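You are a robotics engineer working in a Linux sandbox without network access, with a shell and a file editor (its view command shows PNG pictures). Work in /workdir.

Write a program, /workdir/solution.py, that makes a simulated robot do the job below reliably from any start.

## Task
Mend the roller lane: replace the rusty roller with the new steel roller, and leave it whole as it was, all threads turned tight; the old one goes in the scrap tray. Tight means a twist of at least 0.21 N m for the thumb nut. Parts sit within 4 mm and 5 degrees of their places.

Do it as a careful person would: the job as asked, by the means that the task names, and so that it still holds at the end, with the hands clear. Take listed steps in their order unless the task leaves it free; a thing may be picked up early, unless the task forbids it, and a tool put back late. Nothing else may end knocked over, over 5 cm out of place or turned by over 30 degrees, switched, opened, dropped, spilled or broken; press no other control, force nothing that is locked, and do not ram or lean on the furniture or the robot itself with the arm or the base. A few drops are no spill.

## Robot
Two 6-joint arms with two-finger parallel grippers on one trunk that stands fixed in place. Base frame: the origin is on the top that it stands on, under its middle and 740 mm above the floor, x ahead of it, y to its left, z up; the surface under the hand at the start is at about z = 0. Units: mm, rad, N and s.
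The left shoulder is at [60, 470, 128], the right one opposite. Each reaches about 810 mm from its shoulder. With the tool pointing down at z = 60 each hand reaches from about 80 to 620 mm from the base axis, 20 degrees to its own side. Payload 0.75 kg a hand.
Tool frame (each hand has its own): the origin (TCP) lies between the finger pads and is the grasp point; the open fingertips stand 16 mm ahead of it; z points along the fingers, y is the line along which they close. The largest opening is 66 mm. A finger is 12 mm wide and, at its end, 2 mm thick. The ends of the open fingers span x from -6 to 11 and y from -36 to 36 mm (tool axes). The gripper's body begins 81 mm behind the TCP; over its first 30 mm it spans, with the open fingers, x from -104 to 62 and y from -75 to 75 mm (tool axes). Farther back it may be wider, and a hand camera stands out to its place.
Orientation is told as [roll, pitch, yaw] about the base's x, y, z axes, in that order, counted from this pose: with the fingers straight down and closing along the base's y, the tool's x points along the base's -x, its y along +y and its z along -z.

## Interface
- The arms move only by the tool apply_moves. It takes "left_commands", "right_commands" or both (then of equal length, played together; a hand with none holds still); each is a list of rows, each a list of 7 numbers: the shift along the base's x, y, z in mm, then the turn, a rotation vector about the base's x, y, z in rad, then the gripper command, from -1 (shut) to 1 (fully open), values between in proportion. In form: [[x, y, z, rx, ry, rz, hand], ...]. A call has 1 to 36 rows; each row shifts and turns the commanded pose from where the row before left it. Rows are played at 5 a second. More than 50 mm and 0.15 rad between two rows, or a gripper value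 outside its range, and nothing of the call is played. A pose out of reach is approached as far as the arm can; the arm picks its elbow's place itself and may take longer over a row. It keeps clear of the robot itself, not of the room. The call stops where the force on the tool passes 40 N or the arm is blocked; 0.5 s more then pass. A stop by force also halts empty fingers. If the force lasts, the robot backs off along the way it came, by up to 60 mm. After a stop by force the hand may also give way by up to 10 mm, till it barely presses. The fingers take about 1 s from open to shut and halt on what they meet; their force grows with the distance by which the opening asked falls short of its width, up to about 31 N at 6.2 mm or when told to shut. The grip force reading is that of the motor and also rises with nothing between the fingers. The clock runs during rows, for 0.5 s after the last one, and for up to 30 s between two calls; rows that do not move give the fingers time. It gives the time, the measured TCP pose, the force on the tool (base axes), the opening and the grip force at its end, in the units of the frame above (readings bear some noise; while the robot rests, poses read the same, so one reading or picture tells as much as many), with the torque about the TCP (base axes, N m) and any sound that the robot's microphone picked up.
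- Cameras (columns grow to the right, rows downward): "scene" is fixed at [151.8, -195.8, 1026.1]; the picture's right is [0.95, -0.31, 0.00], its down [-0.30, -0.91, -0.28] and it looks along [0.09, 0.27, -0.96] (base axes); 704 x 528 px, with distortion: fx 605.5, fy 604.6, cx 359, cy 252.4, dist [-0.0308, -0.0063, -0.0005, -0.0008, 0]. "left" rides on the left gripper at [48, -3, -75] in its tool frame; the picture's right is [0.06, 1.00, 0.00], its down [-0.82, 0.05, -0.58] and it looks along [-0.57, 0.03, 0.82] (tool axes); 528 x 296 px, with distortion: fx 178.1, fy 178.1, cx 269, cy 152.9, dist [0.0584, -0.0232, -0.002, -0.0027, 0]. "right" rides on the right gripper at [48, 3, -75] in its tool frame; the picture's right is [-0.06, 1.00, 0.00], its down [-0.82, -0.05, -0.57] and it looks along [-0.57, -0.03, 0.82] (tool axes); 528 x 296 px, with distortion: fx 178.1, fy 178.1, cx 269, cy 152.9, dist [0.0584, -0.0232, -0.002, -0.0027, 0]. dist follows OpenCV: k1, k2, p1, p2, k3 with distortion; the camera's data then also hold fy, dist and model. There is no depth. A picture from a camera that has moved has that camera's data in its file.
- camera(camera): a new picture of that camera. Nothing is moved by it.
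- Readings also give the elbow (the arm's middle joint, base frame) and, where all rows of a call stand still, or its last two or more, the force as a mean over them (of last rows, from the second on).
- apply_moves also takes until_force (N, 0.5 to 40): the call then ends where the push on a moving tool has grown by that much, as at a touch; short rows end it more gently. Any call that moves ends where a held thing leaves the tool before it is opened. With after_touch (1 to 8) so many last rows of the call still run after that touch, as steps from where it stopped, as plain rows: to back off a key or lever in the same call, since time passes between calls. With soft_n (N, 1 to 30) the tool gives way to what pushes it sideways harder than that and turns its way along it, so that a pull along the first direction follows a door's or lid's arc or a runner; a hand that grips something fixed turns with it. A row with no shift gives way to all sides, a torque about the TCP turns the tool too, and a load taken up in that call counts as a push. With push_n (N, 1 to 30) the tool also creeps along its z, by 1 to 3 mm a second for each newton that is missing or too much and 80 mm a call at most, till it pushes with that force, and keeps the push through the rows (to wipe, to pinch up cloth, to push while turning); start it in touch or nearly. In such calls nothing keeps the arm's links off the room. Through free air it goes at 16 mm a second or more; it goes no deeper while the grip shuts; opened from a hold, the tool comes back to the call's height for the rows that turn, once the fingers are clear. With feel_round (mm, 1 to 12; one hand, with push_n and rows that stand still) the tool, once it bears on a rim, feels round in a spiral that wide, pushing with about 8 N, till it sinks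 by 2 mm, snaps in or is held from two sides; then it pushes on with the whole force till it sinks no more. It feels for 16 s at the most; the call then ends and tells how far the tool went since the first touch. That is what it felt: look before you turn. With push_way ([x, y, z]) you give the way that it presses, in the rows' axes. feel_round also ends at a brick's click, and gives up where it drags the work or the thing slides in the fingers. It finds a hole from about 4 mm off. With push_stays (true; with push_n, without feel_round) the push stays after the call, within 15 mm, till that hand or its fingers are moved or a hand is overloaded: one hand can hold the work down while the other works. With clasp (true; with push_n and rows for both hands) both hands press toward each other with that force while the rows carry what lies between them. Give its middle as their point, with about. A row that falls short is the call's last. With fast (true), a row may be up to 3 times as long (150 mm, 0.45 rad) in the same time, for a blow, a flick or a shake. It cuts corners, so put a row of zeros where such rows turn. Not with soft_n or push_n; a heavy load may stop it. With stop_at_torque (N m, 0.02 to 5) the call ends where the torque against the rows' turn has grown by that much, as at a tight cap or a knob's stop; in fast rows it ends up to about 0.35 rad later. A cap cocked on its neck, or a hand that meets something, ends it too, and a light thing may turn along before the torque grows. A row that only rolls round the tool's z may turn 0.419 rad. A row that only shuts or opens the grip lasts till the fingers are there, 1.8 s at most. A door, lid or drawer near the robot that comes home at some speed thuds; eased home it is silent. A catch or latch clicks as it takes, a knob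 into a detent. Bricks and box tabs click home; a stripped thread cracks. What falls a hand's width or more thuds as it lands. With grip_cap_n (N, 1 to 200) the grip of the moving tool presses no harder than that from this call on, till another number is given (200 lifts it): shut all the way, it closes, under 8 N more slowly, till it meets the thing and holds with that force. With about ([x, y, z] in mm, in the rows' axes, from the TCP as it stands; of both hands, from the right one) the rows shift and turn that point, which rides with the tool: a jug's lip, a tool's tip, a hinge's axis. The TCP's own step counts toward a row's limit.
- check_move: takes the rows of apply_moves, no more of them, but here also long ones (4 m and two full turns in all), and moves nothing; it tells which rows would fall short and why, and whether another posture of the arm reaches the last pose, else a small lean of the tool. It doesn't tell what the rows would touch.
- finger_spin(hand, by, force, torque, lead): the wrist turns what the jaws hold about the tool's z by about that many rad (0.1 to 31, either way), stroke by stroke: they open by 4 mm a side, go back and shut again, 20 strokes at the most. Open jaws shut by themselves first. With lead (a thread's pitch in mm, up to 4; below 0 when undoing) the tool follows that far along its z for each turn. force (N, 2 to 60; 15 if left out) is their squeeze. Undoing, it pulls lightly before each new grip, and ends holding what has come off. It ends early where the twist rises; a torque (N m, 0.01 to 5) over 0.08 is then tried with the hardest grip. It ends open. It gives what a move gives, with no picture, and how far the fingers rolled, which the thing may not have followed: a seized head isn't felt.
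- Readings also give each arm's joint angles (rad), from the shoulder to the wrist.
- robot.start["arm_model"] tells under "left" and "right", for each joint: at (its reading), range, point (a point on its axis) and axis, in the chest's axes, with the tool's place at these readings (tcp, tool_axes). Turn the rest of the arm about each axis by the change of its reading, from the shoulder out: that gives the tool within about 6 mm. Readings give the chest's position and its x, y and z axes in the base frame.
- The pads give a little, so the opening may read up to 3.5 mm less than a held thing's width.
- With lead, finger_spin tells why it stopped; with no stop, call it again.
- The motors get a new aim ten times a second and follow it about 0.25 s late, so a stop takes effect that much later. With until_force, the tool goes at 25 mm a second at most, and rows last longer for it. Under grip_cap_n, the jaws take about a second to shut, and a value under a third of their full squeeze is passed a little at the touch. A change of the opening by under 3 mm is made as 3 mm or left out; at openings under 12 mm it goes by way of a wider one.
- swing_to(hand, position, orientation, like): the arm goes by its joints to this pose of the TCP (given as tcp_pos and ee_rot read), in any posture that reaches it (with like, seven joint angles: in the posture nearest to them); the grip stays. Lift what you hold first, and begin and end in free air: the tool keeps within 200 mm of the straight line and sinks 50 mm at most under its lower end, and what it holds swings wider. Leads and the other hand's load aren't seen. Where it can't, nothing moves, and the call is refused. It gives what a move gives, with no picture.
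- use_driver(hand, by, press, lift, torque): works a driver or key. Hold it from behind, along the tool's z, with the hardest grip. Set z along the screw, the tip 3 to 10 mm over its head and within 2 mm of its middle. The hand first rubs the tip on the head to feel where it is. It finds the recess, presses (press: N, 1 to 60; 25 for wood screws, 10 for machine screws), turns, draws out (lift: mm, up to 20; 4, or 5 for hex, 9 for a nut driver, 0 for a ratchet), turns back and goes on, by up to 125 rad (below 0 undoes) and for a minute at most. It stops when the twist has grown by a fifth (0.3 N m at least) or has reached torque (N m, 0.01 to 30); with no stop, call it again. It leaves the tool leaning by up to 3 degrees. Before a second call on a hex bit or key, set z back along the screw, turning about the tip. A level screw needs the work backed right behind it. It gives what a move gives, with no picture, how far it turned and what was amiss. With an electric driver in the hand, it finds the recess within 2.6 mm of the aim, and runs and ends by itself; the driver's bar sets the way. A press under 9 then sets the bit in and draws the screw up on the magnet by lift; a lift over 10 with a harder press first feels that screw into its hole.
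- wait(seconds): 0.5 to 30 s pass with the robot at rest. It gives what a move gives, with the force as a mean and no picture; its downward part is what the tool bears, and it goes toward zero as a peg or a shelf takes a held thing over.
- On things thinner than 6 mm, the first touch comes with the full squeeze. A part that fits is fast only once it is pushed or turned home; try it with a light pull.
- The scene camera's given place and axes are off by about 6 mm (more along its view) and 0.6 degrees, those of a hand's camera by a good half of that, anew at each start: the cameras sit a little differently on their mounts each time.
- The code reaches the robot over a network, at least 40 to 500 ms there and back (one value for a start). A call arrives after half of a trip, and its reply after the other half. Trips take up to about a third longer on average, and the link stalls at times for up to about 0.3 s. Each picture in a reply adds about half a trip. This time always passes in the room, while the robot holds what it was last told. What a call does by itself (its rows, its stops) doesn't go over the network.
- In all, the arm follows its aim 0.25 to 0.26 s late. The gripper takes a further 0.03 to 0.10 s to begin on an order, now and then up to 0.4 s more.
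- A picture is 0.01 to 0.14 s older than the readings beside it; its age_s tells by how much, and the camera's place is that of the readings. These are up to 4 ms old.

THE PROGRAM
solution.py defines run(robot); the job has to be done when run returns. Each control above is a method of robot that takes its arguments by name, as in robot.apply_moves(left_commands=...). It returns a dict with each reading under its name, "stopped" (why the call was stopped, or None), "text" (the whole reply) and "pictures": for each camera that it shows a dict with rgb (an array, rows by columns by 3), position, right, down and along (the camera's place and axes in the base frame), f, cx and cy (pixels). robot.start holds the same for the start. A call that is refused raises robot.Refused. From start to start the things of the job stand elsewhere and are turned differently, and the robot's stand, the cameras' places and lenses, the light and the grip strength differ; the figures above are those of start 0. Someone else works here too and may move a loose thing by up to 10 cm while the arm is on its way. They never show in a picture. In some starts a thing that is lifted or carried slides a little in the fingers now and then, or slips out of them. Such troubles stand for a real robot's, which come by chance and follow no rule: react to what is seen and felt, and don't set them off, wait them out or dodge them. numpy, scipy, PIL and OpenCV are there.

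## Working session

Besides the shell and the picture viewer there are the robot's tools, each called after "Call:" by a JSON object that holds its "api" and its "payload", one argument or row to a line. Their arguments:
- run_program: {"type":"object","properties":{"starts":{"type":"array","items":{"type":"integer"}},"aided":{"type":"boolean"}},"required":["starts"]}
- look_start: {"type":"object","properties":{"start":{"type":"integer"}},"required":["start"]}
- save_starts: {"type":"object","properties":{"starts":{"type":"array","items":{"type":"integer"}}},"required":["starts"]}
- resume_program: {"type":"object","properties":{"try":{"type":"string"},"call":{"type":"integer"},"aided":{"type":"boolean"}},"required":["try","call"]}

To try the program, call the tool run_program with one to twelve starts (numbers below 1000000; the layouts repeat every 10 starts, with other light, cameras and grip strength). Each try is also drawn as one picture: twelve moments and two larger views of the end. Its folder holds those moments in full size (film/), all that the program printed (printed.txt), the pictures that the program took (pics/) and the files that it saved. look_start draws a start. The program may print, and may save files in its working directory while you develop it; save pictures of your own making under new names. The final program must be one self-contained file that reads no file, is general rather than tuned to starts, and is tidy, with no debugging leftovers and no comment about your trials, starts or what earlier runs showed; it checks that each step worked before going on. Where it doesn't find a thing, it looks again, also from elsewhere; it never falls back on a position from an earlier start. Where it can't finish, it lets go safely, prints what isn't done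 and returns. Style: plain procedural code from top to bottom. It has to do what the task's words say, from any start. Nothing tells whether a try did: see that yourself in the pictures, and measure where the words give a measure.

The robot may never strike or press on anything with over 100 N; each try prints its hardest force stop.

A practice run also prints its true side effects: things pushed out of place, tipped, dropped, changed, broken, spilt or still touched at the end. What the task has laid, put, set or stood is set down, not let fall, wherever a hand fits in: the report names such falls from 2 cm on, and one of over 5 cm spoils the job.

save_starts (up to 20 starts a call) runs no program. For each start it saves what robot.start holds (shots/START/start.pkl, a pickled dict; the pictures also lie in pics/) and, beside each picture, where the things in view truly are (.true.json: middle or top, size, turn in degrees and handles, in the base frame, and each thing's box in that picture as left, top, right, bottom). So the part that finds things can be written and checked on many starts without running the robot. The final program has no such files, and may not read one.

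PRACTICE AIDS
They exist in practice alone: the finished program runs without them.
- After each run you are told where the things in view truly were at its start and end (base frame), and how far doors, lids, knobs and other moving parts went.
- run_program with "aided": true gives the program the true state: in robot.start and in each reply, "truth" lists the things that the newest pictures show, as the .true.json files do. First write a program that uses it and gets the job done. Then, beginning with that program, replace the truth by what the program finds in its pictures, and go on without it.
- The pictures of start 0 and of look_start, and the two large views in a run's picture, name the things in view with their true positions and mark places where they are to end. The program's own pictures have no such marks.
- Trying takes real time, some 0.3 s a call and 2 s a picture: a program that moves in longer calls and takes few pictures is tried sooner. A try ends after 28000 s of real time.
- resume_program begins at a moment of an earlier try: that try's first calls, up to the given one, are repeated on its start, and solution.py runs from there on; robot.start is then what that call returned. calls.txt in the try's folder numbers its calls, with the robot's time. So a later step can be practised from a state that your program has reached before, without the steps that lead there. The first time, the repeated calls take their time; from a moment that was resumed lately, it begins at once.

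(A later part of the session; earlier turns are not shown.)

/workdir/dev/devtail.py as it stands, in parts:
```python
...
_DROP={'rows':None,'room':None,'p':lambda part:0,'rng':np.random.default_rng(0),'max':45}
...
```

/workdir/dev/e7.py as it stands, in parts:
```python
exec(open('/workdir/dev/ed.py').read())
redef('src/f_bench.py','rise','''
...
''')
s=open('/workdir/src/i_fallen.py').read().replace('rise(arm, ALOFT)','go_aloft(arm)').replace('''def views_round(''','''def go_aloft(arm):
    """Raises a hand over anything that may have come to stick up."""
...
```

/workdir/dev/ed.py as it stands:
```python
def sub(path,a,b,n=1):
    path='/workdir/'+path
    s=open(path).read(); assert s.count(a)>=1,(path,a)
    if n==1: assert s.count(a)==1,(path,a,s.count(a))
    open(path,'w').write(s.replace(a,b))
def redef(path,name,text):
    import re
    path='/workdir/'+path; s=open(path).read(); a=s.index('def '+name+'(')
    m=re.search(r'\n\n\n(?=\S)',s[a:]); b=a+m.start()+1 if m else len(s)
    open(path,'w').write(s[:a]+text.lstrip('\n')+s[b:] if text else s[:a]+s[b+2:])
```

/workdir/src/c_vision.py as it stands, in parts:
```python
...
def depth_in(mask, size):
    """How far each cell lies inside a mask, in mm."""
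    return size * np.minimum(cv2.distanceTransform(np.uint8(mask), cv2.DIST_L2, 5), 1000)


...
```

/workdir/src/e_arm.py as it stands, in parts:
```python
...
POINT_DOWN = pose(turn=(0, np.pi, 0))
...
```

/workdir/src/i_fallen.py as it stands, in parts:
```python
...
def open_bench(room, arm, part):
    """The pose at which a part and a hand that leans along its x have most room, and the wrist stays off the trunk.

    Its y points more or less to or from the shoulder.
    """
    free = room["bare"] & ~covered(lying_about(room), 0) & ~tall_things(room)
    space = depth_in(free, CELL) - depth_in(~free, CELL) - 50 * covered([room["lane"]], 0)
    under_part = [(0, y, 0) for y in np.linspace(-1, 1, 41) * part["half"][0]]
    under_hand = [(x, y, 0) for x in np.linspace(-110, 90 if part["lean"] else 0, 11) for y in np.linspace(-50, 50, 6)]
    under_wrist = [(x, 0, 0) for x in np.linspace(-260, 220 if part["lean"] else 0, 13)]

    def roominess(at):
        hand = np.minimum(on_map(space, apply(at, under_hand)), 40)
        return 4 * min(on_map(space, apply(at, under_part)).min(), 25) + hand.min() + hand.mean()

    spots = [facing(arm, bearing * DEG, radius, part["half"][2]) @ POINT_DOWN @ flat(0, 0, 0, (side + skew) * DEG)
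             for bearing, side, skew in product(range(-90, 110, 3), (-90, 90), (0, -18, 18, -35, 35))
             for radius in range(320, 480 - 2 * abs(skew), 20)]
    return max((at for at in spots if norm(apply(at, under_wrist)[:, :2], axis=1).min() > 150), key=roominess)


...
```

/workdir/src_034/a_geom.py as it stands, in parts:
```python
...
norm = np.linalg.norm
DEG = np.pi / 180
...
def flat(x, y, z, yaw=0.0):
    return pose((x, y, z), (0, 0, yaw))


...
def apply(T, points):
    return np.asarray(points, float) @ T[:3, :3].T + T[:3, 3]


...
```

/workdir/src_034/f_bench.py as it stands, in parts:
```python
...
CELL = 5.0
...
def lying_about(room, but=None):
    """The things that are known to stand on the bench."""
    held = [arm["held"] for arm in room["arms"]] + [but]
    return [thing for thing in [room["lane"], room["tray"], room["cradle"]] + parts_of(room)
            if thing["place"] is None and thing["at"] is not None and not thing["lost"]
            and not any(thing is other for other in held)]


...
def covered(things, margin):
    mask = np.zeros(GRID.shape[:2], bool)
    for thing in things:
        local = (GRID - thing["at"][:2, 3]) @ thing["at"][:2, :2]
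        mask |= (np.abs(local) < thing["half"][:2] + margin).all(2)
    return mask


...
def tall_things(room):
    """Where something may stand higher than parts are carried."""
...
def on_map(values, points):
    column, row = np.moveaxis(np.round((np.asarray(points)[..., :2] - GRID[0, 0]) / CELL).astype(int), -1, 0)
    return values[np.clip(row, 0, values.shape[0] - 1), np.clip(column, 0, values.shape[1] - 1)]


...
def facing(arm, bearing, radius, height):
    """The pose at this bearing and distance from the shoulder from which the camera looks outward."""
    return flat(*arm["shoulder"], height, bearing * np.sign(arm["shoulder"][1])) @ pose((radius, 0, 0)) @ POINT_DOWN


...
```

View /workdir/dev/z.png

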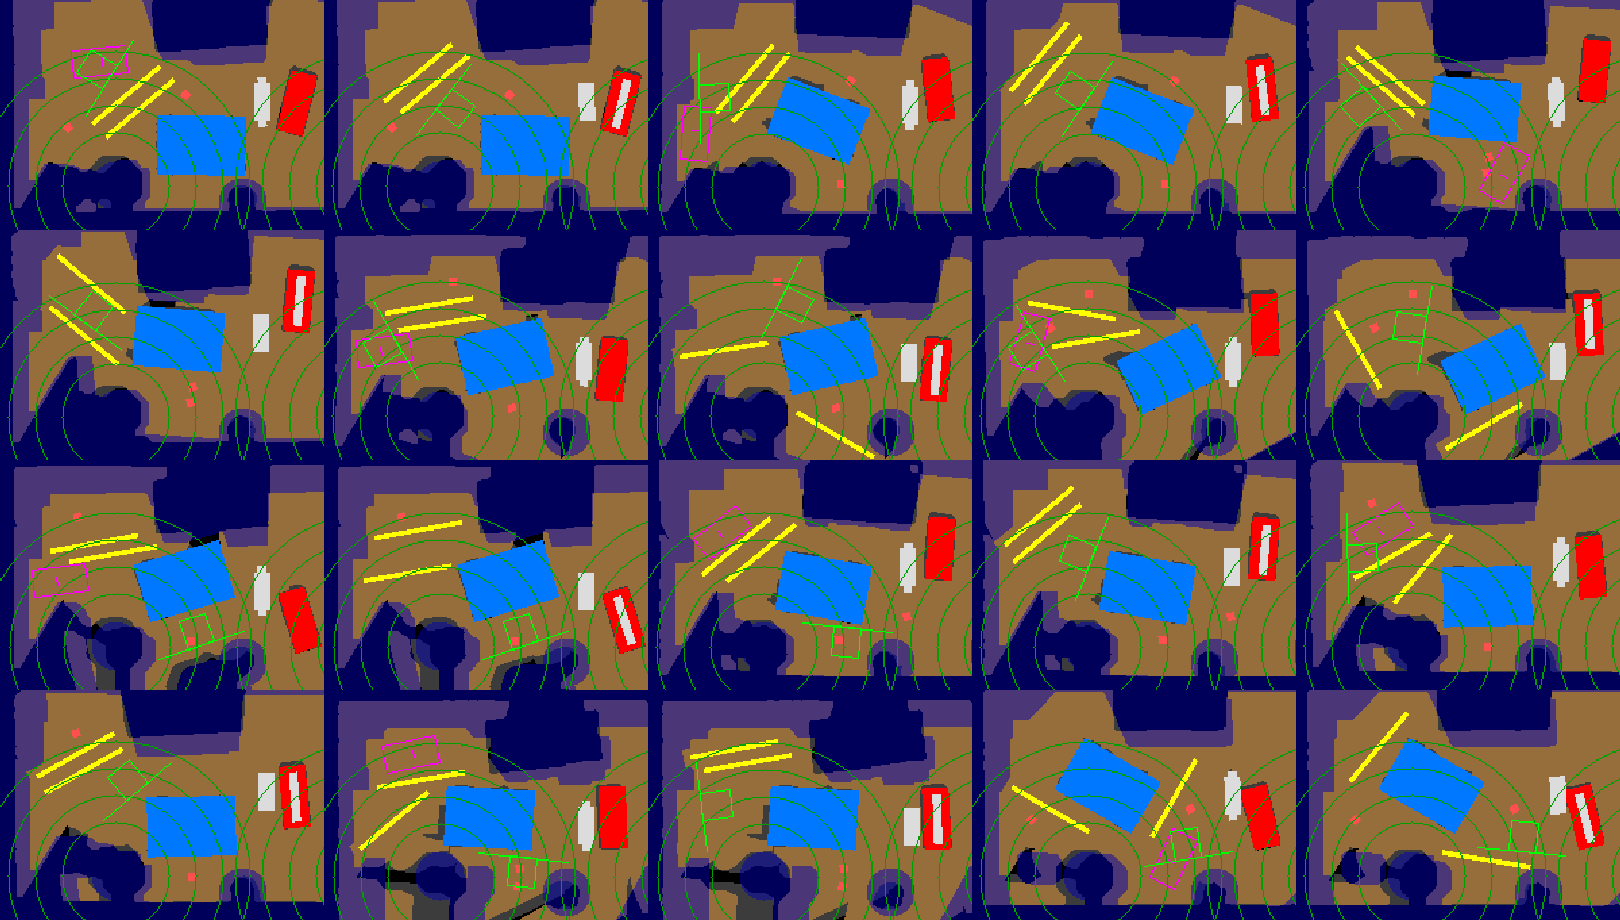

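```bash
cd /workdir && python3 - <<'EOF'
exec(open('/workdir/dev/ed.py').read())
f='src/i_fallen.py'
sub(f,'''    space = depth_in(free, CELL) - depth_in(~free, CELL) - 50 * covered([room["lane"]], 0)
''','''    space = depth_in(free, CELL) - depth_in(~free, CELL)
    high = depth_in(covered([room["lane"]], 60) | tall_things(room), CELL)
''')
sub(f,'''        return 4 * min(on_map(space, apply(at, under_part)).min(), 25) + hand.min() + hand.mean()
''','''        wrist_depth = on_map(high, apply(at, [(x, 0, 0) for x, _, _ in under_wrist if -200 < x < 150])).max()
        return 4 * min(on_map(space, apply(at, under_part)).min(), 25) + 2 * hand.min() + hand.mean() - wrist_depth
''')
EOF
python3 dev/t3.py
```

```text
0.5464426299999978
```

View /workdir/dev/z.png

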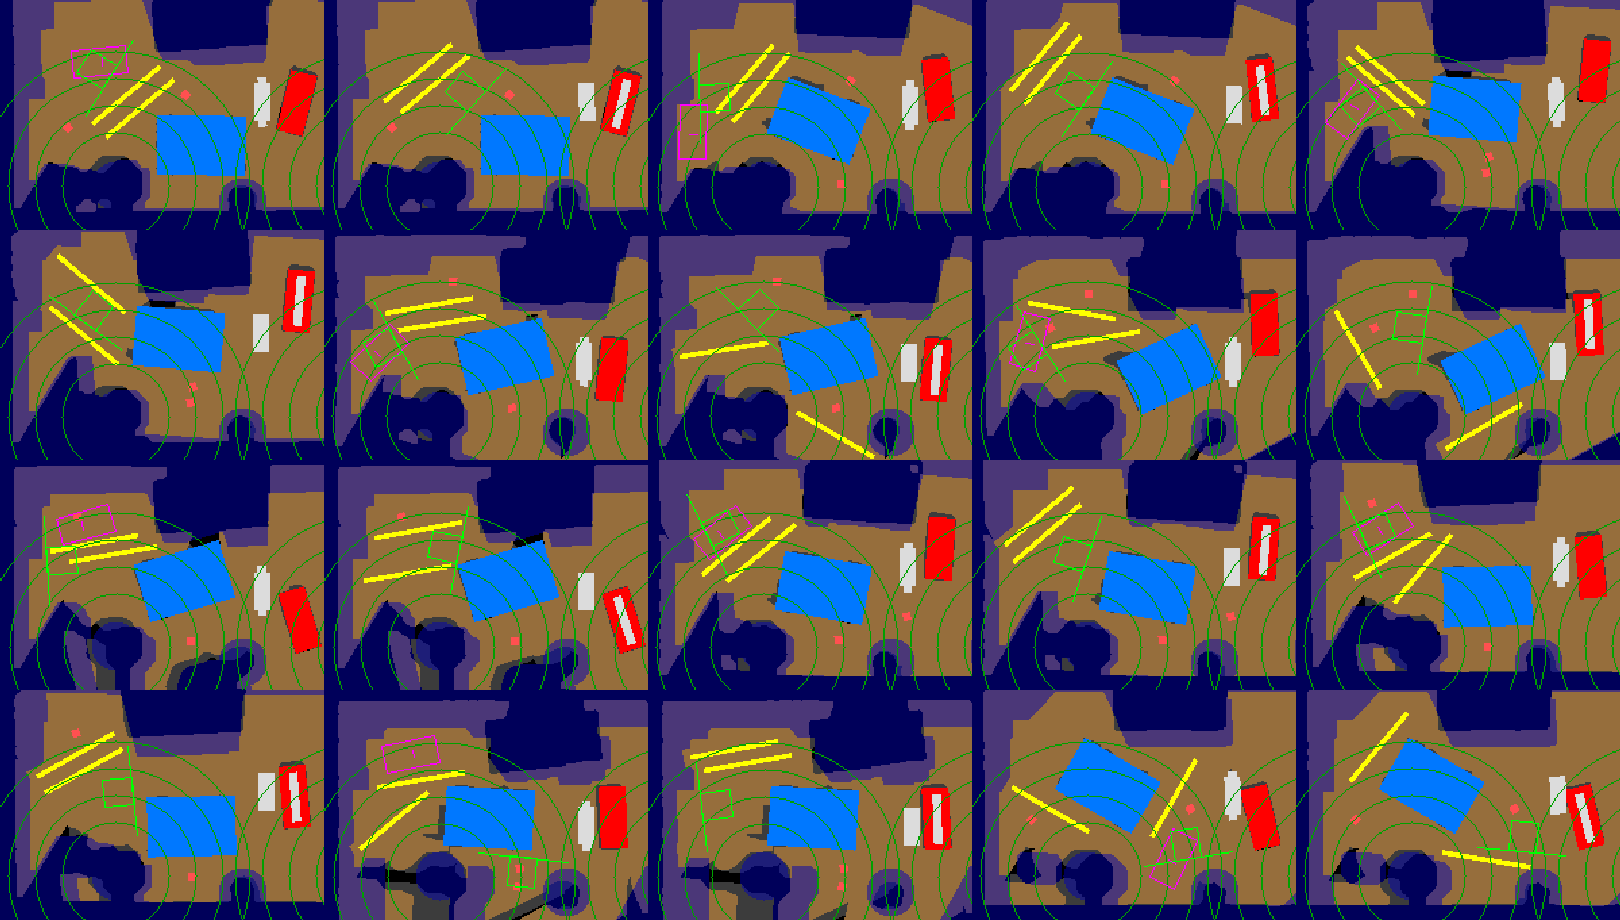

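```bash
cd /workdir && python3 - <<'EOF'
exec(open('/workdir/dev/ed.py').read())
redef('src/i_fallen.py','open_bench','''
def open_bench(room, arm, part):
    """The pose at which a part and a hand that leans along its x have most room, and the wrist stays off the trunk.

    Its y points more or less to or from the shoulder.
    """
    tall = tall_things(room)
    free = room["bare"] & ~covered(lying_about(room), 0) & ~tall
    space, high = depth_in(free, CELL) - depth_in(~free, CELL), depth_in(covered([room["lane"]], 60) | tall, CELL)
    leaning = np.linspace([-110, 0, 0], [90 if part["lean"] else 0, 0, 0], 11)
    under_hand = np.vstack([leaning + [0, y, 0] for y in np.linspace(-50, 50, 6)])
    under_part = np.linspace([0, -1, 0], [0, 1, 0], 41) * part["half"][0]

    def roominess(at):
        own, hand = on_map(space, apply(at, under_part)), np.minimum(on_map(space, apply(at, under_hand)), 40)
        return 4 * min(own.min(), 25) + 2 * hand.min() + hand.mean() - on_map(high, apply(at, 1.7 * leaning)).max()

    spots = [facing(arm, bearing * DEG, radius, part["half"][2]) @ POINT_DOWN @ flat(0, 0, 0, (side + skew) * DEG)
             for bearing, side, skew in product(range(-90, 110, 3), (-90, 90), (0, -18, 18, -35, 35))
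             for radius in range(320, 480 - 2 * abs(skew), 20)]
    return max((at for at in spots if norm(apply(at, 2.4 * leaning)[:, :2], axis=1).min() > 150), key=roominess)
''')
EOF
cat > dev/x21.py <<'EOF'
_DONE=set()
def _chance(part):
    key=(part['name'],_DROP['room']['step'])
    if key in _DONE: return 0
    _DONE.add(key)
    return 1.0 if key in (('near guide rail',4),('far guide rail',9),('near thumb nut',13)) else 0
_DROP['p']=_chance
EOF
python3 dev/t3.py; dev/mk.sh dev/x21.py
```

```text
0.4870933149999992
```

Call:
{"api": "run_program", "payload": {
  "starts": [130,131,132,133,134,135,136,137,138,139]
}}

```text
start 130: the program ran to its end; ended at 2267 s after 1534 calls; force stops 0; side effects: none; picture: runs/040_start130/film.png
truly, at the start (base frame, mm): roller lane frame middle [199.0, 149.0, 51.0], turned -91.0 degrees; steel roller middle [203.0, 286.0, 45.0], turned -91.0 degrees; steel roller middle [201.0, 231.0, 45.0], turned -91.0 degrees; steel roller middle [200.0, 176.0, 45.0], turned -91.0 degrees; steel roller middle [355.0, -76.0, 30.0], turned -90.0 degrees; steel roller middle [197.0, 66.0, 45.0], turned -91.0 degrees; steel roller middle [196.0, 11.0, 45.0], turned -91.0 degrees; keeper bar middle [114.0, 151.0, 56.0], turned -91.0 degrees; guide rail middle [114.0, 151.0, 75.0], turned -91.0 degrees; keeper bar middle [285.0, 146.0, 56.0], turned -91.0 degrees; guide rail middle [285.0, 146.0, 75.0], turned -91.0 degrees; thumb nut middle [114.0, 151.0, 96.0], turned -91.0 degrees; thumb nut middle [285.0, 146.0, 96.0], turned -91.0 degrees; rusty roller middle [198.0, 121.0, 45.0], turned -91.0 degrees; scrap tray top [351.0, -203.0, 4.0], turned -105.0 degrees; roller lane leaflet middle [650.0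, 113.0, 133.0], turned -87.0 degrees
truly, at the end (base frame, mm): roller lane frame middle [199.0, 149.0, 51.0], turned -91.0 degrees; steel roller middle [203.0, 285.0, 45.0], turned -91.0 degrees; steel roller middle [201.0, 230.0, 45.0], turned -91.0 degrees; steel roller middle [200.0, 175.0, 45.0], turned -91.0 degrees; steel roller middle [199.0, 121.0, 45.0], turned -91.0 degrees; steel roller middle [197.0, 65.0, 45.0], turned -91.0 degrees; steel roller middle [196.0, 11.0, 45.0], turned -91.0 degrees; keeper bar middle [114.0, 151.0, 56.0], turned -92.0 degrees; guide rail middle [114.0, 150.0, 75.0], turned -91.0 degrees; keeper bar middle [284.0, 146.0, 56.0], turned -91.0 degrees; guide rail middle [284.0, 146.0, 75.0], turned -91.0 degrees; thumb nut middle [114.0, 151.0, 96.0], turned -5.0 degrees; thumb nut middle [285.0, 146.0, 96.0], turned 43.0 degrees; rusty roller middle [348.0, -204.0, 20.0], turned -105.0 degrees; scrap tray top [351.0, -203.0, 4.0], turned -105.0 degrees
Trouble: the near guide rail slipped out of the fingers.
Trouble: the far guide rail slipped out of the fingers.
Trouble: the near thumb nut slipped out of the fingers.
The lane is mended, and the rusty roller is in the scrap tray.

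start 131: the program ran to its end; ended at 1876 s after 1313 calls; force stops 0; side effects: none; picture: runs/040_start131/film.png
truly, at the start (base frame, mm): roller lane frame middle [297.0, 263.0, 51.0], turned -111.0 degrees; steel roller middle [346.0, 392.0, 45.0], turned -111.0 degrees; steel roller middle [327.0, 340.0, 45.0], turned -111.0 degrees; steel roller middle [307.0, 289.0, 45.0], turned -111.0 degrees; steel roller middle [355.0, -76.0, 30.0], turned -90.0 degrees; steel roller middle [268.0, 186.0, 45.0], turned -111.0 degrees; steel roller middle [248.0, 135.0, 45.0], turned -111.0 degrees; keeper bar middle [217.0, 294.0, 56.0], turned -111.0 degrees; guide rail middle [217.0, 294.0, 75.0], turned -111.0 degrees; keeper bar middle [377.0, 233.0, 56.0], turned -111.0 degrees; guide rail middle [377.0, 233.0, 75.0], turned -111.0 degrees; thumb nut middle [217.0, 294.0, 96.0], turned -111.0 degrees; thumb nut middle [377.0, 233.0, 96.0], turned -111.0 degrees; rusty roller middle [287.0, 238.0, 45.0], turned -111.0 degrees; scrap tray top [412.0, -179.0, 4.0], turned -83.0 degrees; scrap tray middle [412.0, -179.0, 18.0], turned -83.0 degrees
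truly, at the end (base frame, mm): roller lane frame middle [297.0, 263.0, 51.0], turned -111.0 degrees; steel roller middle [347.0, 392.0, 45.0], turned -111.0 degrees; steel roller middle [327.0, 341.0, 45.0], turned -111.0 degrees; steel roller middle [307.0, 289.0, 45.0], turned -111.0 degrees; steel roller middle [288.0, 238.0, 45.0], turned -111.0 degrees; steel roller middle [268.0, 187.0, 45.0], turned -111.0 degrees; steel roller middle [248.0, 135.0, 45.0], turned -111.0 degrees; keeper bar middle [218.0, 294.0, 56.0], turned -111.0 degrees; guide rail middle [218.0, 294.0, 75.0], turned -111.0 degrees; keeper bar middle [376.0, 232.0, 56.0], turned -111.0 degrees; guide rail middle [377.0, 233.0, 75.0], turned -111.0 degrees; thumb nut middle [217.0, 294.0, 96.0], turned -176.0 degrees; thumb nut middle [377.0, 233.0, 96.0], turned 19.0 degrees; rusty roller middle [409.0, -178.0, 20.0], turned -83.0 degrees; scrap tray top [412.0, -179.0, 4.0], turned -83.0 degrees
Trouble: the near guide rail slipped out of the fingers.
Trouble: the far guide rail slipped out of the fingers.
Trouble: the near thumb nut slipped out of the fingers.
The lane is mended, and the rusty roller is in the scrap tray.

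start 132: the program ran to its end; ended at 1834 s after 1300 calls; force stops 0; side effects: none; picture: runs/040_start132/film.png
truly, at the start (base frame, mm): roller lane frame middle [335.0, 227.0, 51.0], turned -95.0 degrees; steel roller middle [347.0, 364.0, 45.0], turned -95.0 degrees; steel roller middle [342.0, 309.0, 45.0], turned -95.0 degrees; steel roller middle [338.0, 254.0, 45.0], turned -95.0 degrees; steel roller middle [355.0, -76.0, 30.0], turned -90.0 degrees; steel roller middle [328.0, 145.0, 45.0], turned -95.0 degrees; steel roller middle [323.0, 90.0, 45.0], turned -95.0 degrees; keeper bar middle [250.0, 234.0, 56.0], turned -95.0 degrees; guide rail middle [250.0, 234.0, 75.0], turned -95.0 degrees; keeper bar middle [420.0, 220.0, 56.0], turned -95.0 degrees; guide rail middle [420.0, 220.0, 75.0], turned -95.0 degrees; thumb nut middle [250.0, 234.0, 96.0], turned -95.0 degrees; thumb nut middle [420.0, 220.0, 96.0], turned -95.0 degrees; rusty roller middle [333.0, 200.0, 45.0], turned -95.0 degrees; scrap tray top [467.0, -214.0, 4.0], turned -96.0 degrees; roller lane leaflet middle [608.0, 169.0, 133.0], turned -87.0 degrees
truly, at the end (base frame, mm): roller lane frame middle [335.0, 227.0, 51.0], turned -95.0 degrees; steel roller middle [347.0, 364.0, 45.0], turned -95.0 degrees; steel roller middle [342.0, 309.0, 45.0], turned -95.0 degrees; steel roller middle [338.0, 254.0, 45.0], turned -95.0 degrees; steel roller middle [333.0, 199.0, 45.0], turned -95.0 degrees; steel roller middle [328.0, 144.0, 45.0], turned -95.0 degrees; steel roller middle [323.0, 89.0, 45.0], turned -95.0 degrees; keeper bar middle [249.0, 234.0, 56.0], turned -95.0 degrees; guide rail middle [251.0, 234.0, 75.0], turned -95.0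 degrees; keeper bar middle [421.0, 220.0, 56.0], turned -95.0 degrees; guide rail middle [421.0, 219.0, 75.0], turned -95.0 degrees; thumb nut middle [250.0, 234.0, 96.0], turned 33.0 degrees; thumb nut middle [420.0, 220.0, 96.0], turned 37.0 degrees; rusty roller middle [468.0, -217.0, 20.0], turned -97.0 degrees; scrap tray top [467.0, -214.0, 4.0], turned -96.0 degrees
Trouble: the near guide rail slipped out of the fingers.
Trouble: the far guide rail slipped out of the fingers.
Trouble: the near thumb nut slipped out of the fingers.
Trouble: the near thumb nut cannot be seen from close by.
Trouble: the near thumb nut cannot be seen from close by.
The lane is mended, and the rusty roller is in the scrap tray.

start 133: the program ran to its end; ended at 1861 s after 1345 calls; force stops 0; side effects: none; picture: runs/040_start133/film.png
truly, at the start (base frame, mm): roller lane frame middle [275.0, 218.0, 51.0], turned -77.0 degrees; steel roller middle [245.0, 352.0, 45.0], turned -77.0 degrees; steel roller middle [257.0, 298.0, 45.0], turned -77.0 degrees; steel roller middle [269.0, 245.0, 45.0], turned -77.0 degrees; steel roller middle [255.0, -76.0, 30.0], turned -90.0 degrees; steel roller middle [294.0, 138.0, 45.0], turned -77.0 degrees; steel roller middle [306.0, 84.0, 45.0], turned -77.0 degrees; keeper bar middle [192.0, 199.0, 56.0], turned -77.0 degrees; guide rail middle [192.0, 199.0, 75.0], turned -77.0 degrees; keeper bar middle [359.0, 237.0, 56.0], turned -77.0 degrees; guide rail middle [359.0, 237.0, 75.0], turned -77.0 degrees; thumb nut middle [192.0, 199.0, 96.0], turned -77.0 degrees; thumb nut middle [359.0, 237.0, 96.0], turned -77.0 degrees; rusty roller middle [281.0, 191.0, 45.0], turned -77.0 degrees; scrap tray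 top [223.0, -178.0, 4.0], turned -95.0 degrees; scrap tray middle [223.0, -178.0, 18.0], turned -95.0 degrees
truly, at the end (base frame, mm): roller lane frame middle [275.0, 218.0, 51.0], turned -77.0 degrees; steel roller middle [245.0, 352.0, 45.0], turned -77.0 degrees; steel roller middle [257.0, 298.0, 45.0], turned -77.0 degrees; steel roller middle [269.0, 244.0, 45.0], turned -77.0 degrees; steel roller middle [281.0, 191.0, 45.0], turned -77.0 degrees; steel roller middle [294.0, 137.0, 45.0], turned -77.0 degrees; steel roller middle [306.0, 83.0, 45.0], turned -77.0 degrees; keeper bar middle [193.0, 199.0, 56.0], turned -77.0 degrees; guide rail middle [193.0, 199.0, 75.0], turned -77.0 degrees; keeper bar middle [358.0, 237.0, 56.0], turned -77.0 degrees; guide rail middle [359.0, 237.0, 75.0], turned -77.0 degrees; thumb nut middle [192.0, 199.0, 96.0], turned 55.0 degrees; thumb nut middle [359.0, 237.0, 96.0], turned 53.0 degrees; rusty roller middle [222.0, -180.0, 20.0], turned -95.0 degrees; scrap tray top [223.0, -177.0, 4.0], turned -95.0 degrees
Trouble: the near guide rail slipped out of the fingers.
Trouble: the far guide rail slipped out of the fingers.
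Trouble: the near thumb nut slipped out of the fingers.
The lane is mended, and the rusty roller is in the scrap tray.

start 134: the program ran to its end; ended at 102 s after 32 calls; force stops 0; side effects: none; picture: runs/040_start134/film.png
truly, at the start (base frame, mm): roller lane frame middle [232.0, 165.0, 51.0], turned -66.0 degrees; steel roller middle [176.0, 290.0, 45.0], turned -66.0 degrees; steel roller middle [198.0, 240.0, 45.0], turned -66.0 degrees; steel roller middle [220.0, 190.0, 45.0], turned -66.0 degrees; steel roller middle [255.0, -76.0, 30.0], turned -90.0 degrees; steel roller middle [265.0, 89.0, 45.0], turned -66.0 degrees; steel roller middle [287.0, 39.0, 45.0], turned -66.0 degrees; keeper bar middle [153.0, 130.0, 56.0], turned -66.0 degrees; guide rail middle [153.0, 130.0, 75.0], turned -66.0 degrees; keeper bar middle [310.0, 199.0, 56.0], turned -66.0 degrees; guide rail middle [310.0, 199.0, 75.0], turned -66.0 degrees; thumb nut middle [153.0, 130.0, 96.0], turned -66.0 degrees; thumb nut middle [310.0, 199.0, 96.0], turned -66.0 degrees; rusty roller middle [243.0, 139.0, 45.0], turned -66.0 degrees; scrap tray top [389.0, -192.0, 4.0], turned -86.0 degrees; roller lane leaflet middle [541.0, 102.0, 133.0], turned -90.0 degrees
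truly, at the end (base frame, mm): roller lane frame middle [232.0, 165.0, 51.0], turned -66.0 degrees; steel roller middle [176.0, 290.0, 45.0], turned -66.0 degrees; steel roller middle [198.0, 240.0, 45.0], turned -66.0 degrees; steel roller middle [220.0, 190.0, 45.0], turned -66.0 degrees; steel roller middle [255.0, -76.0, 30.0], turned -90.0 degrees; steel roller middle [265.0, 89.0, 45.0], turned -66.0 degrees; steel roller middle [287.0, 39.0, 45.0], turned -66.0 degrees; keeper bar middle [153.0, 130.0, 56.0], turned -66.0 degrees; guide rail middle [153.0, 130.0, 75.0], turned -66.0 degrees; keeper bar middle [310.0, 199.0, 56.0], turned -66.0 degrees; guide rail middle [310.0, 199.0, 75.0], turned -66.0 degrees; thumb nut middle [153.0, 130.0, 96.0], turned -66.0 degrees; thumb nut middle [310.0, 199.0, 96.0], turned -66.0 degrees; rusty roller middle [243.0, 139.0, 45.0], turned -66.0 degrees; scrap tray top [389.0, -192.0, 4.0], turned -86.0 degrees
Giving up: the right arm cannot get there.
Nothing is done: the lane is as it was.

start 135: the program ran to its end; ended at 647 s after 442 calls; force stops 0; side effects: lane guide0 is still touched; picture: runs/040_start135/film.png
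truly, at the start (base frame, mm): roller lane frame middle [295.0, 213.0, 51.0], turned -74.0 degrees; steel roller middle [257.0, 345.0, 45.0], turned -74.0 degrees; steel roller middle [272.0, 292.0, 45.0], turned -74.0 degrees; steel roller middle [288.0, 240.0, 45.0], turned -74.0 degrees; steel roller middle [255.0, -76.0, 30.0], turned -90.0 degrees; steel roller middle [318.0, 134.0, 45.0], turned -74.0 degrees; steel roller middle [333.0, 81.0, 45.0], turned -74.0 degrees; keeper bar middle [213.0, 190.0, 56.0], turned -74.0 degrees; guide rail middle [213.0, 190.0, 75.0], turned -74.0 degrees; keeper bar middle [377.0, 237.0, 56.0], turned -74.0 degrees; guide rail middle [377.0, 237.0, 75.0], turned -74.0 degrees; thumb nut middle [213.0, 190.0, 96.0], turned -74.0 degrees; thumb nut middle [377.0, 237.0, 96.0], turned -74.0 degrees; rusty roller middle [303.0, 187.0, 45.0], turned -74.0 degrees; scrap tray top [146.0, -214.0, 4.0], turned -73.0 degrees; scrap tray middle [146.0, -214.0, 18.0], turned -73.0 degrees
truly, at the end (base frame, mm): roller lane frame middle [295.0, 213.0, 51.0], turned -74.0 degrees; steel roller middle [257.0, 345.0, 45.0], turned -74.0 degrees; steel roller middle [273.0, 292.0, 45.0], turned -74.0 degrees; steel roller middle [288.0, 239.0, 45.0], turned -74.0 degrees; steel roller middle [258.0, -76.0, 30.0], turned -90.0 degrees; steel roller middle [318.0, 133.0, 45.0], turned -74.0 degrees; steel roller middle [333.0, 80.0, 45.0], turned -74.0 degrees; keeper bar middle [213.0, 190.0, 56.0], turned -74.0 degrees; guide rail middle [76.0, 69.0, 13.0], turned -80.0 degrees; keeper bar middle [430.0, 555.0, 6.0], turned -80.0 degrees; guide rail middle [395.0, 442.0, 13.0], turned -80.0 degrees; thumb nut middle [325.0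, 530.0, 8.0], turned 147.0 degrees; thumb nut middle [333.0, 471.0, 8.0], turned 107.0 degrees; rusty roller middle [303.0, 186.0, 45.0], turned -74.0 degrees; scrap tray top [146.0, -214.0, 4.0], turned -73.0 degrees; scrap tray middle [146.0, -214.0, 18.0], turned -73.0 degrees
Trouble: the near guide rail slipped out of the fingers.
Trouble: the left arm cannot get there.
Trouble: the left arm cannot get there.
Trouble: the left arm cannot get there.
Trouble: the left arm cannot get there.
Trouble: the left arm cannot get there.
Trouble: the left arm cannot get there.
Giving up: it did not work in seven attempts.
Trouble: the left arm cannot get there.
Trouble: the left arm cannot get there.
Not done: lay aside the near guide rail, lay aside the near keeper bar, scrap the rusty roller, refit the new roller, refit the far keeper bar, refit the far guide rail, refit the near keeper bar, refit the near guide rail, screw on the far thumb nut, screw on the near thumb nut.

start 136: the program ran to its end; ended at 2006 s after 1386 calls; force stops 0; side effects: none; picture: runs/040_start136/film.png
truly, at the start (base frame, mm): roller lane frame middle [280.0, 237.0, 51.0], turned -100.0 degrees; steel roller middle [303.0, 373.0, 45.0], turned -100.0 degrees; steel roller middle [294.0, 319.0, 45.0], turned -100.0 degrees; steel roller middle [284.0, 264.0, 45.0], turned -100.0 degrees; steel roller middle [355.0, -76.0, 30.0], turned -90.0 degrees; steel roller middle [265.0, 156.0, 45.0], turned -100.0 degrees; steel roller middle [256.0, 102.0, 45.0], turned -100.0 degrees; keeper bar middle [195.0, 252.0, 56.0], turned -100.0 degrees; guide rail middle [195.0, 252.0, 75.0], turned -100.0 degrees; keeper bar middle [364.0, 222.0, 56.0], turned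 -100.0 degrees; guide rail middle [364.0, 222.0, 75.0], turned -100.0 degrees; thumb nut middle [195.0, 252.0, 96.0], turned -100.0 degrees; thumb nut middle [364.0, 222.0, 96.0], turned -100.0 degrees; rusty roller middle [275.0, 210.0, 45.0], turned -100.0 degrees; scrap tray top [423.0, -192.0, 4.0], turned -94.0 degrees; scrap tray middle [423.0, -192.0, 18.0], turned -94.0 degrees
truly, at the end (base frame, mm): roller lane frame middle [280.0, 237.0, 51.0], turned -100.0 degrees; steel roller middle [303.0, 372.0, 45.0], turned -100.0 degrees; steel roller middle [294.0, 318.0, 45.0], turned -100.0 degrees; steel roller middle [284.0, 264.0, 45.0], turned -100.0 degrees; steel roller middle [276.0, 210.0, 45.0], turned -100.0 degrees; steel roller middle [265.0, 155.0, 45.0], turned -100.0 degrees; steel roller middle [256.0, 101.0, 45.0], turned -100.0 degrees; keeper bar middle [196.0, 252.0, 56.0], turned -100.0 degrees; guide rail middle [196.0, 253.0, 75.0], turned -100.0 degrees; keeper bar middle [364.0, 222.0, 56.0], turned -100.0 degrees; guide rail middle [365.0, 223.0, 75.0], turned -100.0 degrees; thumb nut middle [195.0, 252.0, 96.0], turned 14.0 degrees; thumb nut middle [364.0, 222.0, 96.0], turned 17.0 degrees; rusty roller middle [415.0, -198.0, 20.0], turned -95.0 degrees; scrap tray top [423.0, -192.0, 4.0], turned -94.0 degrees
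Trouble: the near guide rail slipped out of the fingers.
Trouble: the far guide rail slipped out of the fingers.
Trouble: the near guide rail is not where it was.
Trouble: the near thumb nut slipped out of the fingers.
The lane is mended, and the rusty roller is in the scrap tray.

start 137: the program ran to its end; ended at 2433 s after 1834 calls; force stops 0; side effects: none; picture: runs/040_start137/film.png
truly, at the start (base frame, mm): roller lane frame middle [234.0, 192.0, 51.0], turned -89.0 degrees; steel roller middle [232.0, 330.0, 45.0], turned -89.0 degrees; steel roller middle [233.0, 275.0, 45.0], turned -89.0 degrees; steel roller middle [234.0, 220.0, 45.0], turned -89.0 degrees; steel roller middle [355.0, -76.0, 30.0], turned -90.0 degrees; steel roller middle [236.0, 110.0, 45.0], turned -89.0 degrees; steel roller middle [237.0, 55.0, 45.0], turned -89.0 degrees; keeper bar middle [149.0, 191.0, 56.0], turned -89.0 degrees; guide rail middle [149.0, 191.0, 75.0], turned -89.0 degrees; keeper bar middle [320.0, 194.0, 56.0], turned -89.0 degrees; guide rail middle [320.0, 194.0, 75.0], turned -89.0 degrees; thumb nut middle [149.0, 191.0, 96.0], turned -89.0 degrees; thumb nut middle [320.0, 194.0, 96.0], turned -89.0 degrees; rusty roller middle [235.0, 165.0, 45.0], turned -89.0 degrees; scrap tray top [342.0, -186.0, 4.0], turned -85.0 degrees; scrap tray middle [342.0, -186.0, 18.0], turned -85.0 degrees
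truly, at the end (base frame, mm): roller lane frame middle [234.0, 192.0, 51.0], turned -89.0 degrees; steel roller middle [232.0, 330.0, 45.0], turned -89.0 degrees; steel roller middle [233.0, 275.0, 45.0], turned -89.0 degrees; steel roller middle [234.0, 220.0, 45.0], turned -89.0 degrees; steel roller middle [233.0, 165.0, 45.0], turned -89.0 degrees; steel roller middle [236.0, 110.0, 45.0], turned -89.0 degrees; steel roller middle [237.0, 55.0, 45.0], turned -89.0 degrees; keeper bar middle [148.0, 191.0, 56.0], turned -89.0 degrees; guide rail middle [148.0, 191.0, 75.0], turned -89.0 degrees; keeper bar middle [319.0, 194.0, 56.0], turned -89.0 degrees; guide rail middle [320.0, 193.0, 75.0], turned -89.0 degrees; thumb nut middle [148.0, 191.0, 96.0], turned 85.0 degrees; thumb nut middle [319.0, 193.0, 96.0], turned 120.0 degrees; rusty roller middle [339.0, -188.0, 20.0], turned -86.0 degrees; scrap tray top [342.0, -186.0, 4.0], turned -85.0 degrees
Trouble: the near guide rail slipped out of the fingers.
Trouble: the far guide rail slipped out of the fingers.
Trouble: the far thumb nut is not where it was.
Trouble: the near thumb nut slipped out of the fingers.
The lane is mended, and the rusty roller is in the scrap tray.

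start 138: the program ran to its end; ended at 1721 s after 1188 calls; force stops 0; side effects: none; picture: runs/040_start138/film.png
truly, at the start (base frame, mm): roller lane frame middle [287.0, 287.0, 51.0], turned -94.0 degrees; steel roller middle [296.0, 424.0, 45.0], turned -94.0 degrees; steel roller middle [292.0, 369.0, 45.0], turned -94.0 degrees; steel roller middle [289.0, 314.0, 45.0], turned -94.0 degrees; steel roller middle [255.0, -76.0, 30.0], turned -90.0 degrees; steel roller middle [281.0, 204.0, 45.0], turned -94.0 degrees; steel roller middle [278.0, 149.0, 45.0], turned -94.0 degrees; keeper bar middle [201.0, 292.0, 56.0], turned -94.0 degrees; guide rail middle [201.0, 292.0, 75.0], turned -94.0 degrees; keeper bar middle [372.0, 281.0, 56.0], turned -94.0 degrees; guide rail middle [372.0, 281.0, 75.0], turned -94.0 degrees; thumb nut middle [201.0, 292.0, 96.0], turned -94.0 degrees; thumb nut middle [372.0, 281.0, 96.0], turned -94.0 degrees; rusty roller middle [285.0, 259.0, 45.0], turned -94.0 degrees; scrap tray top [277.0, -169.0, 4.0], turned -86.0 degrees; scrap tray middle [277.0, -169.0, 18.0], turned -86.0 degrees
truly, at the end (base frame, mm): roller lane frame middle [287.0, 287.0, 51.0], turned -94.0 degrees; steel roller middle [296.0, 424.0, 45.0], turned -94.0 degrees; steel roller middle [292.0, 370.0, 45.0], turned -94.0 degrees; steel roller middle [289.0, 315.0, 45.0], turned -94.0 degrees; steel roller middle [285.0, 259.0, 45.0], turned -94.0 degrees; steel roller middle [281.0, 205.0, 45.0], turned -94.0 degrees; steel roller middle [278.0, 150.0, 45.0], turned -94.0 degrees; keeper bar middle [202.0, 293.0, 56.0], turned -94.0 degrees; guide rail middle [202.0, 293.0, 75.0], turned -93.0 degrees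; keeper bar middle [373.0, 280.0, 56.0], turned -94.0 degrees; guide rail middle [373.0, 282.0, 75.0], turned -94.0 degrees; thumb nut middle [202.0, 292.0, 96.0], turned 33.0 degrees; thumb nut middle [372.0, 281.0, 96.0], turned 29.0 degrees; rusty roller middle [281.0, -177.0, 20.0], turned -88.0 degrees; scrap tray top [277.0, -169.0, 4.0], turned -86.0 degrees
Trouble: the near guide rail slipped out of the fingers.
Trouble: the far guide rail slipped out of the fingers.
Trouble: the far thumb nut is not where it was.
Trouble: the far thumb nut cannot be seen from close by.
Trouble: the near thumb nut slipped out of the fingers.
The lane is mended, and the rusty roller is in the scrap tray.

start 139: the program ran to its end; ended at 1811 s after 1185 calls; force stops 0; side effects: none; picture: runs/040_start139/film.png
truly, at the start (base frame, mm): roller lane frame middle [397.0, 387.0, 51.0], turned -121.0 degrees; steel roller middle [468.0, 506.0, 45.0], turned -121.0 degrees; steel roller middle [440.0, 458.0, 45.0], turned -121.0 degrees; steel roller middle [412.0, 411.0, 45.0], turned -121.0 degrees; steel roller middle [355.0, -76.0, 30.0], turned -90.0 degrees; steel roller middle [355.0, 316.0, 45.0], turned -121.0 degrees; steel roller middle [327.0, 269.0, 45.0], turned -121.0 degrees; keeper bar middle [324.0, 431.0, 56.0], turned -121.0 degrees; guide rail middle [324.0, 431.0, 75.0], turned -121.0 degrees; keeper bar middle [471.0, 344.0, 56.0], turned -121.0 degrees; guide rail middle [471.0, 344.0, 75.0], turned -121.0 degrees; thumb nut middle [324.0, 431.0, 96.0], turned -121.0 degrees; thumb nut middle [471.0, 344.0, 96.0], turned -121.0 degrees; rusty roller middle [383.0, 364.0, 45.0], turned -121.0 degrees; scrap tray top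 [277.0, -182.0, 4.0], turned 103.0 degrees; scrap tray middle [277.0, -182.0, 18.0], turned 103.0 degrees
truly, at the end (base frame, mm): roller lane frame middle [398.0, 387.0, 51.0], turned -121.0 degrees; steel roller middle [468.0, 506.0, 45.0], turned -121.0 degrees; steel roller middle [440.0, 459.0, 45.0], turned -121.0 degrees; steel roller middle [412.0, 412.0, 45.0], turned -121.0 degrees; steel roller middle [385.0, 364.0, 45.0], turned 59.0 degrees; steel roller middle [355.0, 316.0, 45.0], turned -121.0 degrees; steel roller middle [328.0, 270.0, 45.0], turned -121.0 degrees; keeper bar middle [324.0, 432.0, 56.0], turned -121.0 degrees; guide rail middle [325.0, 431.0, 75.0], turned -121.0 degrees; keeper bar middle [472.0, 344.0, 56.0], turned -121.0 degrees; guide rail middle [472.0, 344.0, 75.0], turned -121.0 degrees; thumb nut middle [324.0, 431.0, 96.0], turned 20.0 degrees; thumb nut middle [471.0, 344.0, 96.0], turned 15.0 degrees; rusty roller middle [272.0, -178.0, 20.0], turned -75.0 degrees; scrap tray top [277.0, -182.0, 4.0], turned 103.0 degrees
Trouble: the near guide rail slipped out of the fingers.
Trouble: the far guide rail slipped out of the fingers.
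Trouble: the near thumb nut slipped out of the fingers.
The lane is mended, and the rusty roller is in the scrap tray.
```

```bash
cd /workdir; grep -c SHORT runs/040_start*/log.txt; grep -B6 -A4 -m2 SHORT runs/040_start134/log.txt | cut -c1-230; echo ======; grep -n -B16 -A3 -m1 SHORT runs/040_start135/log.txt | cut -c1-230; grep "SHORT\|TROUBLE persist\|TROUBLE put_right" runs/040_start135/log.txt | cut -c1-200 | head -20; for s in 130 131 132 133 136 137 138 139; do grep -B2 SHORT runs/040_start$s/log.txt | cut -c1-200 | head -9; done
```

```text
runs/040_start130/log.txt:1
runs/040_start131/log.txt:0
runs/040_start132/log.txt:0
runs/040_start133/log.txt:0
runs/040_start134/log.txt:1
runs/040_start135/log.txt:8
runs/040_start136/log.txt:0
runs/040_start137/log.txt:0
runs/040_start138/log.txt:0
runs/040_start139/log.txt:0
      v11 search scrap tray [ 411.2 -187.5   17.5    3.9] 0.61 was [ 393.2 -190.5   17.5    1.9] 0.1s
      v11 locate scrap tray ok 0.87/67 at [ 288.5 -276.5  201.2   39.5] corr [-1.6  2.3  0.1 -0.4  0.  -0. ] thing [ 2.5 -1.7  0.   0.2]
     -> True
  hunt new roller 30.0 [c26]
    v12 search new roller [-164.  -68.   30.  -90.] 0.74 was [300. 100.  30.   0.] 0.5s
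    inspect right new roller 1 [c28]
      SHORT right hand out of reach, approached as far as the arm can: row 3 (row 3: the arm would meet the robot's body; short by 17.0 mm and 0.052 rad)
    TROUBLE inspect the right arm cannot get there
  TROUBLE hunt the right arm cannot get there
TROUBLE survey the right arm cannot get there
stand_clear left [c30]
======
261-      shares {0: 0.87, 1: 0.72}
262-lay_aside near guide rail [c374]
263-  take left near guide rail [c374]
264-    pick_up left near guide rail [c374]
265-      approach left near guide rail [c374]
266-        v67 locate lane ok 0.81/401 at [212.3 182.8 144.  -74. ] corr [-0.2  0.5  0.4 -0.2  0.1 -0. ] thing [ 0.  -0.1  0.   0. ]
267-        v68 locate lane ok 0.89/401 at [213.2 177.5 122.8 -74. ] corr [ 0.   0.   0.2  0.1 -0.1 -0. ] thing [-0. -0.  0.  0.]
268-        settle 1 [ 0.3  0.6  0.5  0.   0.1 -0.1]
269-        v69 locate lane ok 0.88/362 at [212.8 181.1  84.1 -73.8] corr [ 0.2  0.1 -0.5 -0.   0.   0. ] thing [-0.  -0.1  0.  -0. ]
270-        settle 2 [-0.8  0.9  1.   0.3  0.2 -0. ]
271-      grip 0 F=[-3.5, 6.5, 1.0] T=[-0.04, -0.11, 0.06] o=17.7 g=31.0
272-      lift left near guide rail [c385]
273-        v70 hold ok 1.00/154 [ 2.6  0.1 -0.7  0.1  0.1 -0.1]
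274-  put_on_bench left [c388]
275-    share_bench [c388]
276-    set_down left [-90. 130.  13. -90.] [c388]
277:      SHORT left hand out of reach, approached as far as the arm can: row 10 (row 10: the arm would meet the robot's body; short by 8.0 mm and 0.0 rad)
278-    TROUBLE set_down the left arm cannot get there
279-  TROUBLE put_on_bench the left arm cannot get there
280-TROUBLE lay_aside the left arm cannot get there
      SHORT left hand out of reach, approached as far as the arm can: row 10 (row 10: the arm would meet the robot's body; short by 8.0 mm and 0.0 rad)
      SHORT left hand out of reach, approached as far as the arm can: row 1 (row 1: the arm would meet the robot's body; short by 9.0 mm and 0.017 rad)
      SHORT left hand out of reach, approached as far as the arm can: row 1 (row 1: the arm would meet the robot's body; short by 10.0 mm and 0.017 rad)
      SHORT left hand out of reach, approached as far as the arm can: row 1 (row 1: the arm would meet the robot's body; short by 9.0 mm and 0.017 rad)
      SHORT left hand out of reach, approached as far as the arm can: row 1 (row 1: the arm would meet the robot's body; short by 10.0 mm and 0.017 rad)
      SHORT left hand out of reach, approached as far as the arm can: row 1 (row 1: the arm would meet the robot's body; short by 9.0 mm and 0.017 rad)
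      SHORT left hand out of reach, approached as far as the arm can: row 1 (row 1: the arm would meet the robot's body; short by 10.0 mm and 0.017 rad)
  SHORT left hand out of reach, approached as far as the arm can: row 1 (row 1: the arm would meet the robot's body; short by 27.0 mm and 0.017 rad)
    put_on_bench left [c460]
      set_down left [ 160. -130.   16.   50.] [c460]
        SHORT left hand out of reach, approached as far as the arm can: row 23 (row 23: the arm is stretched; short by 7.0 mm and 0.07 rad)
```

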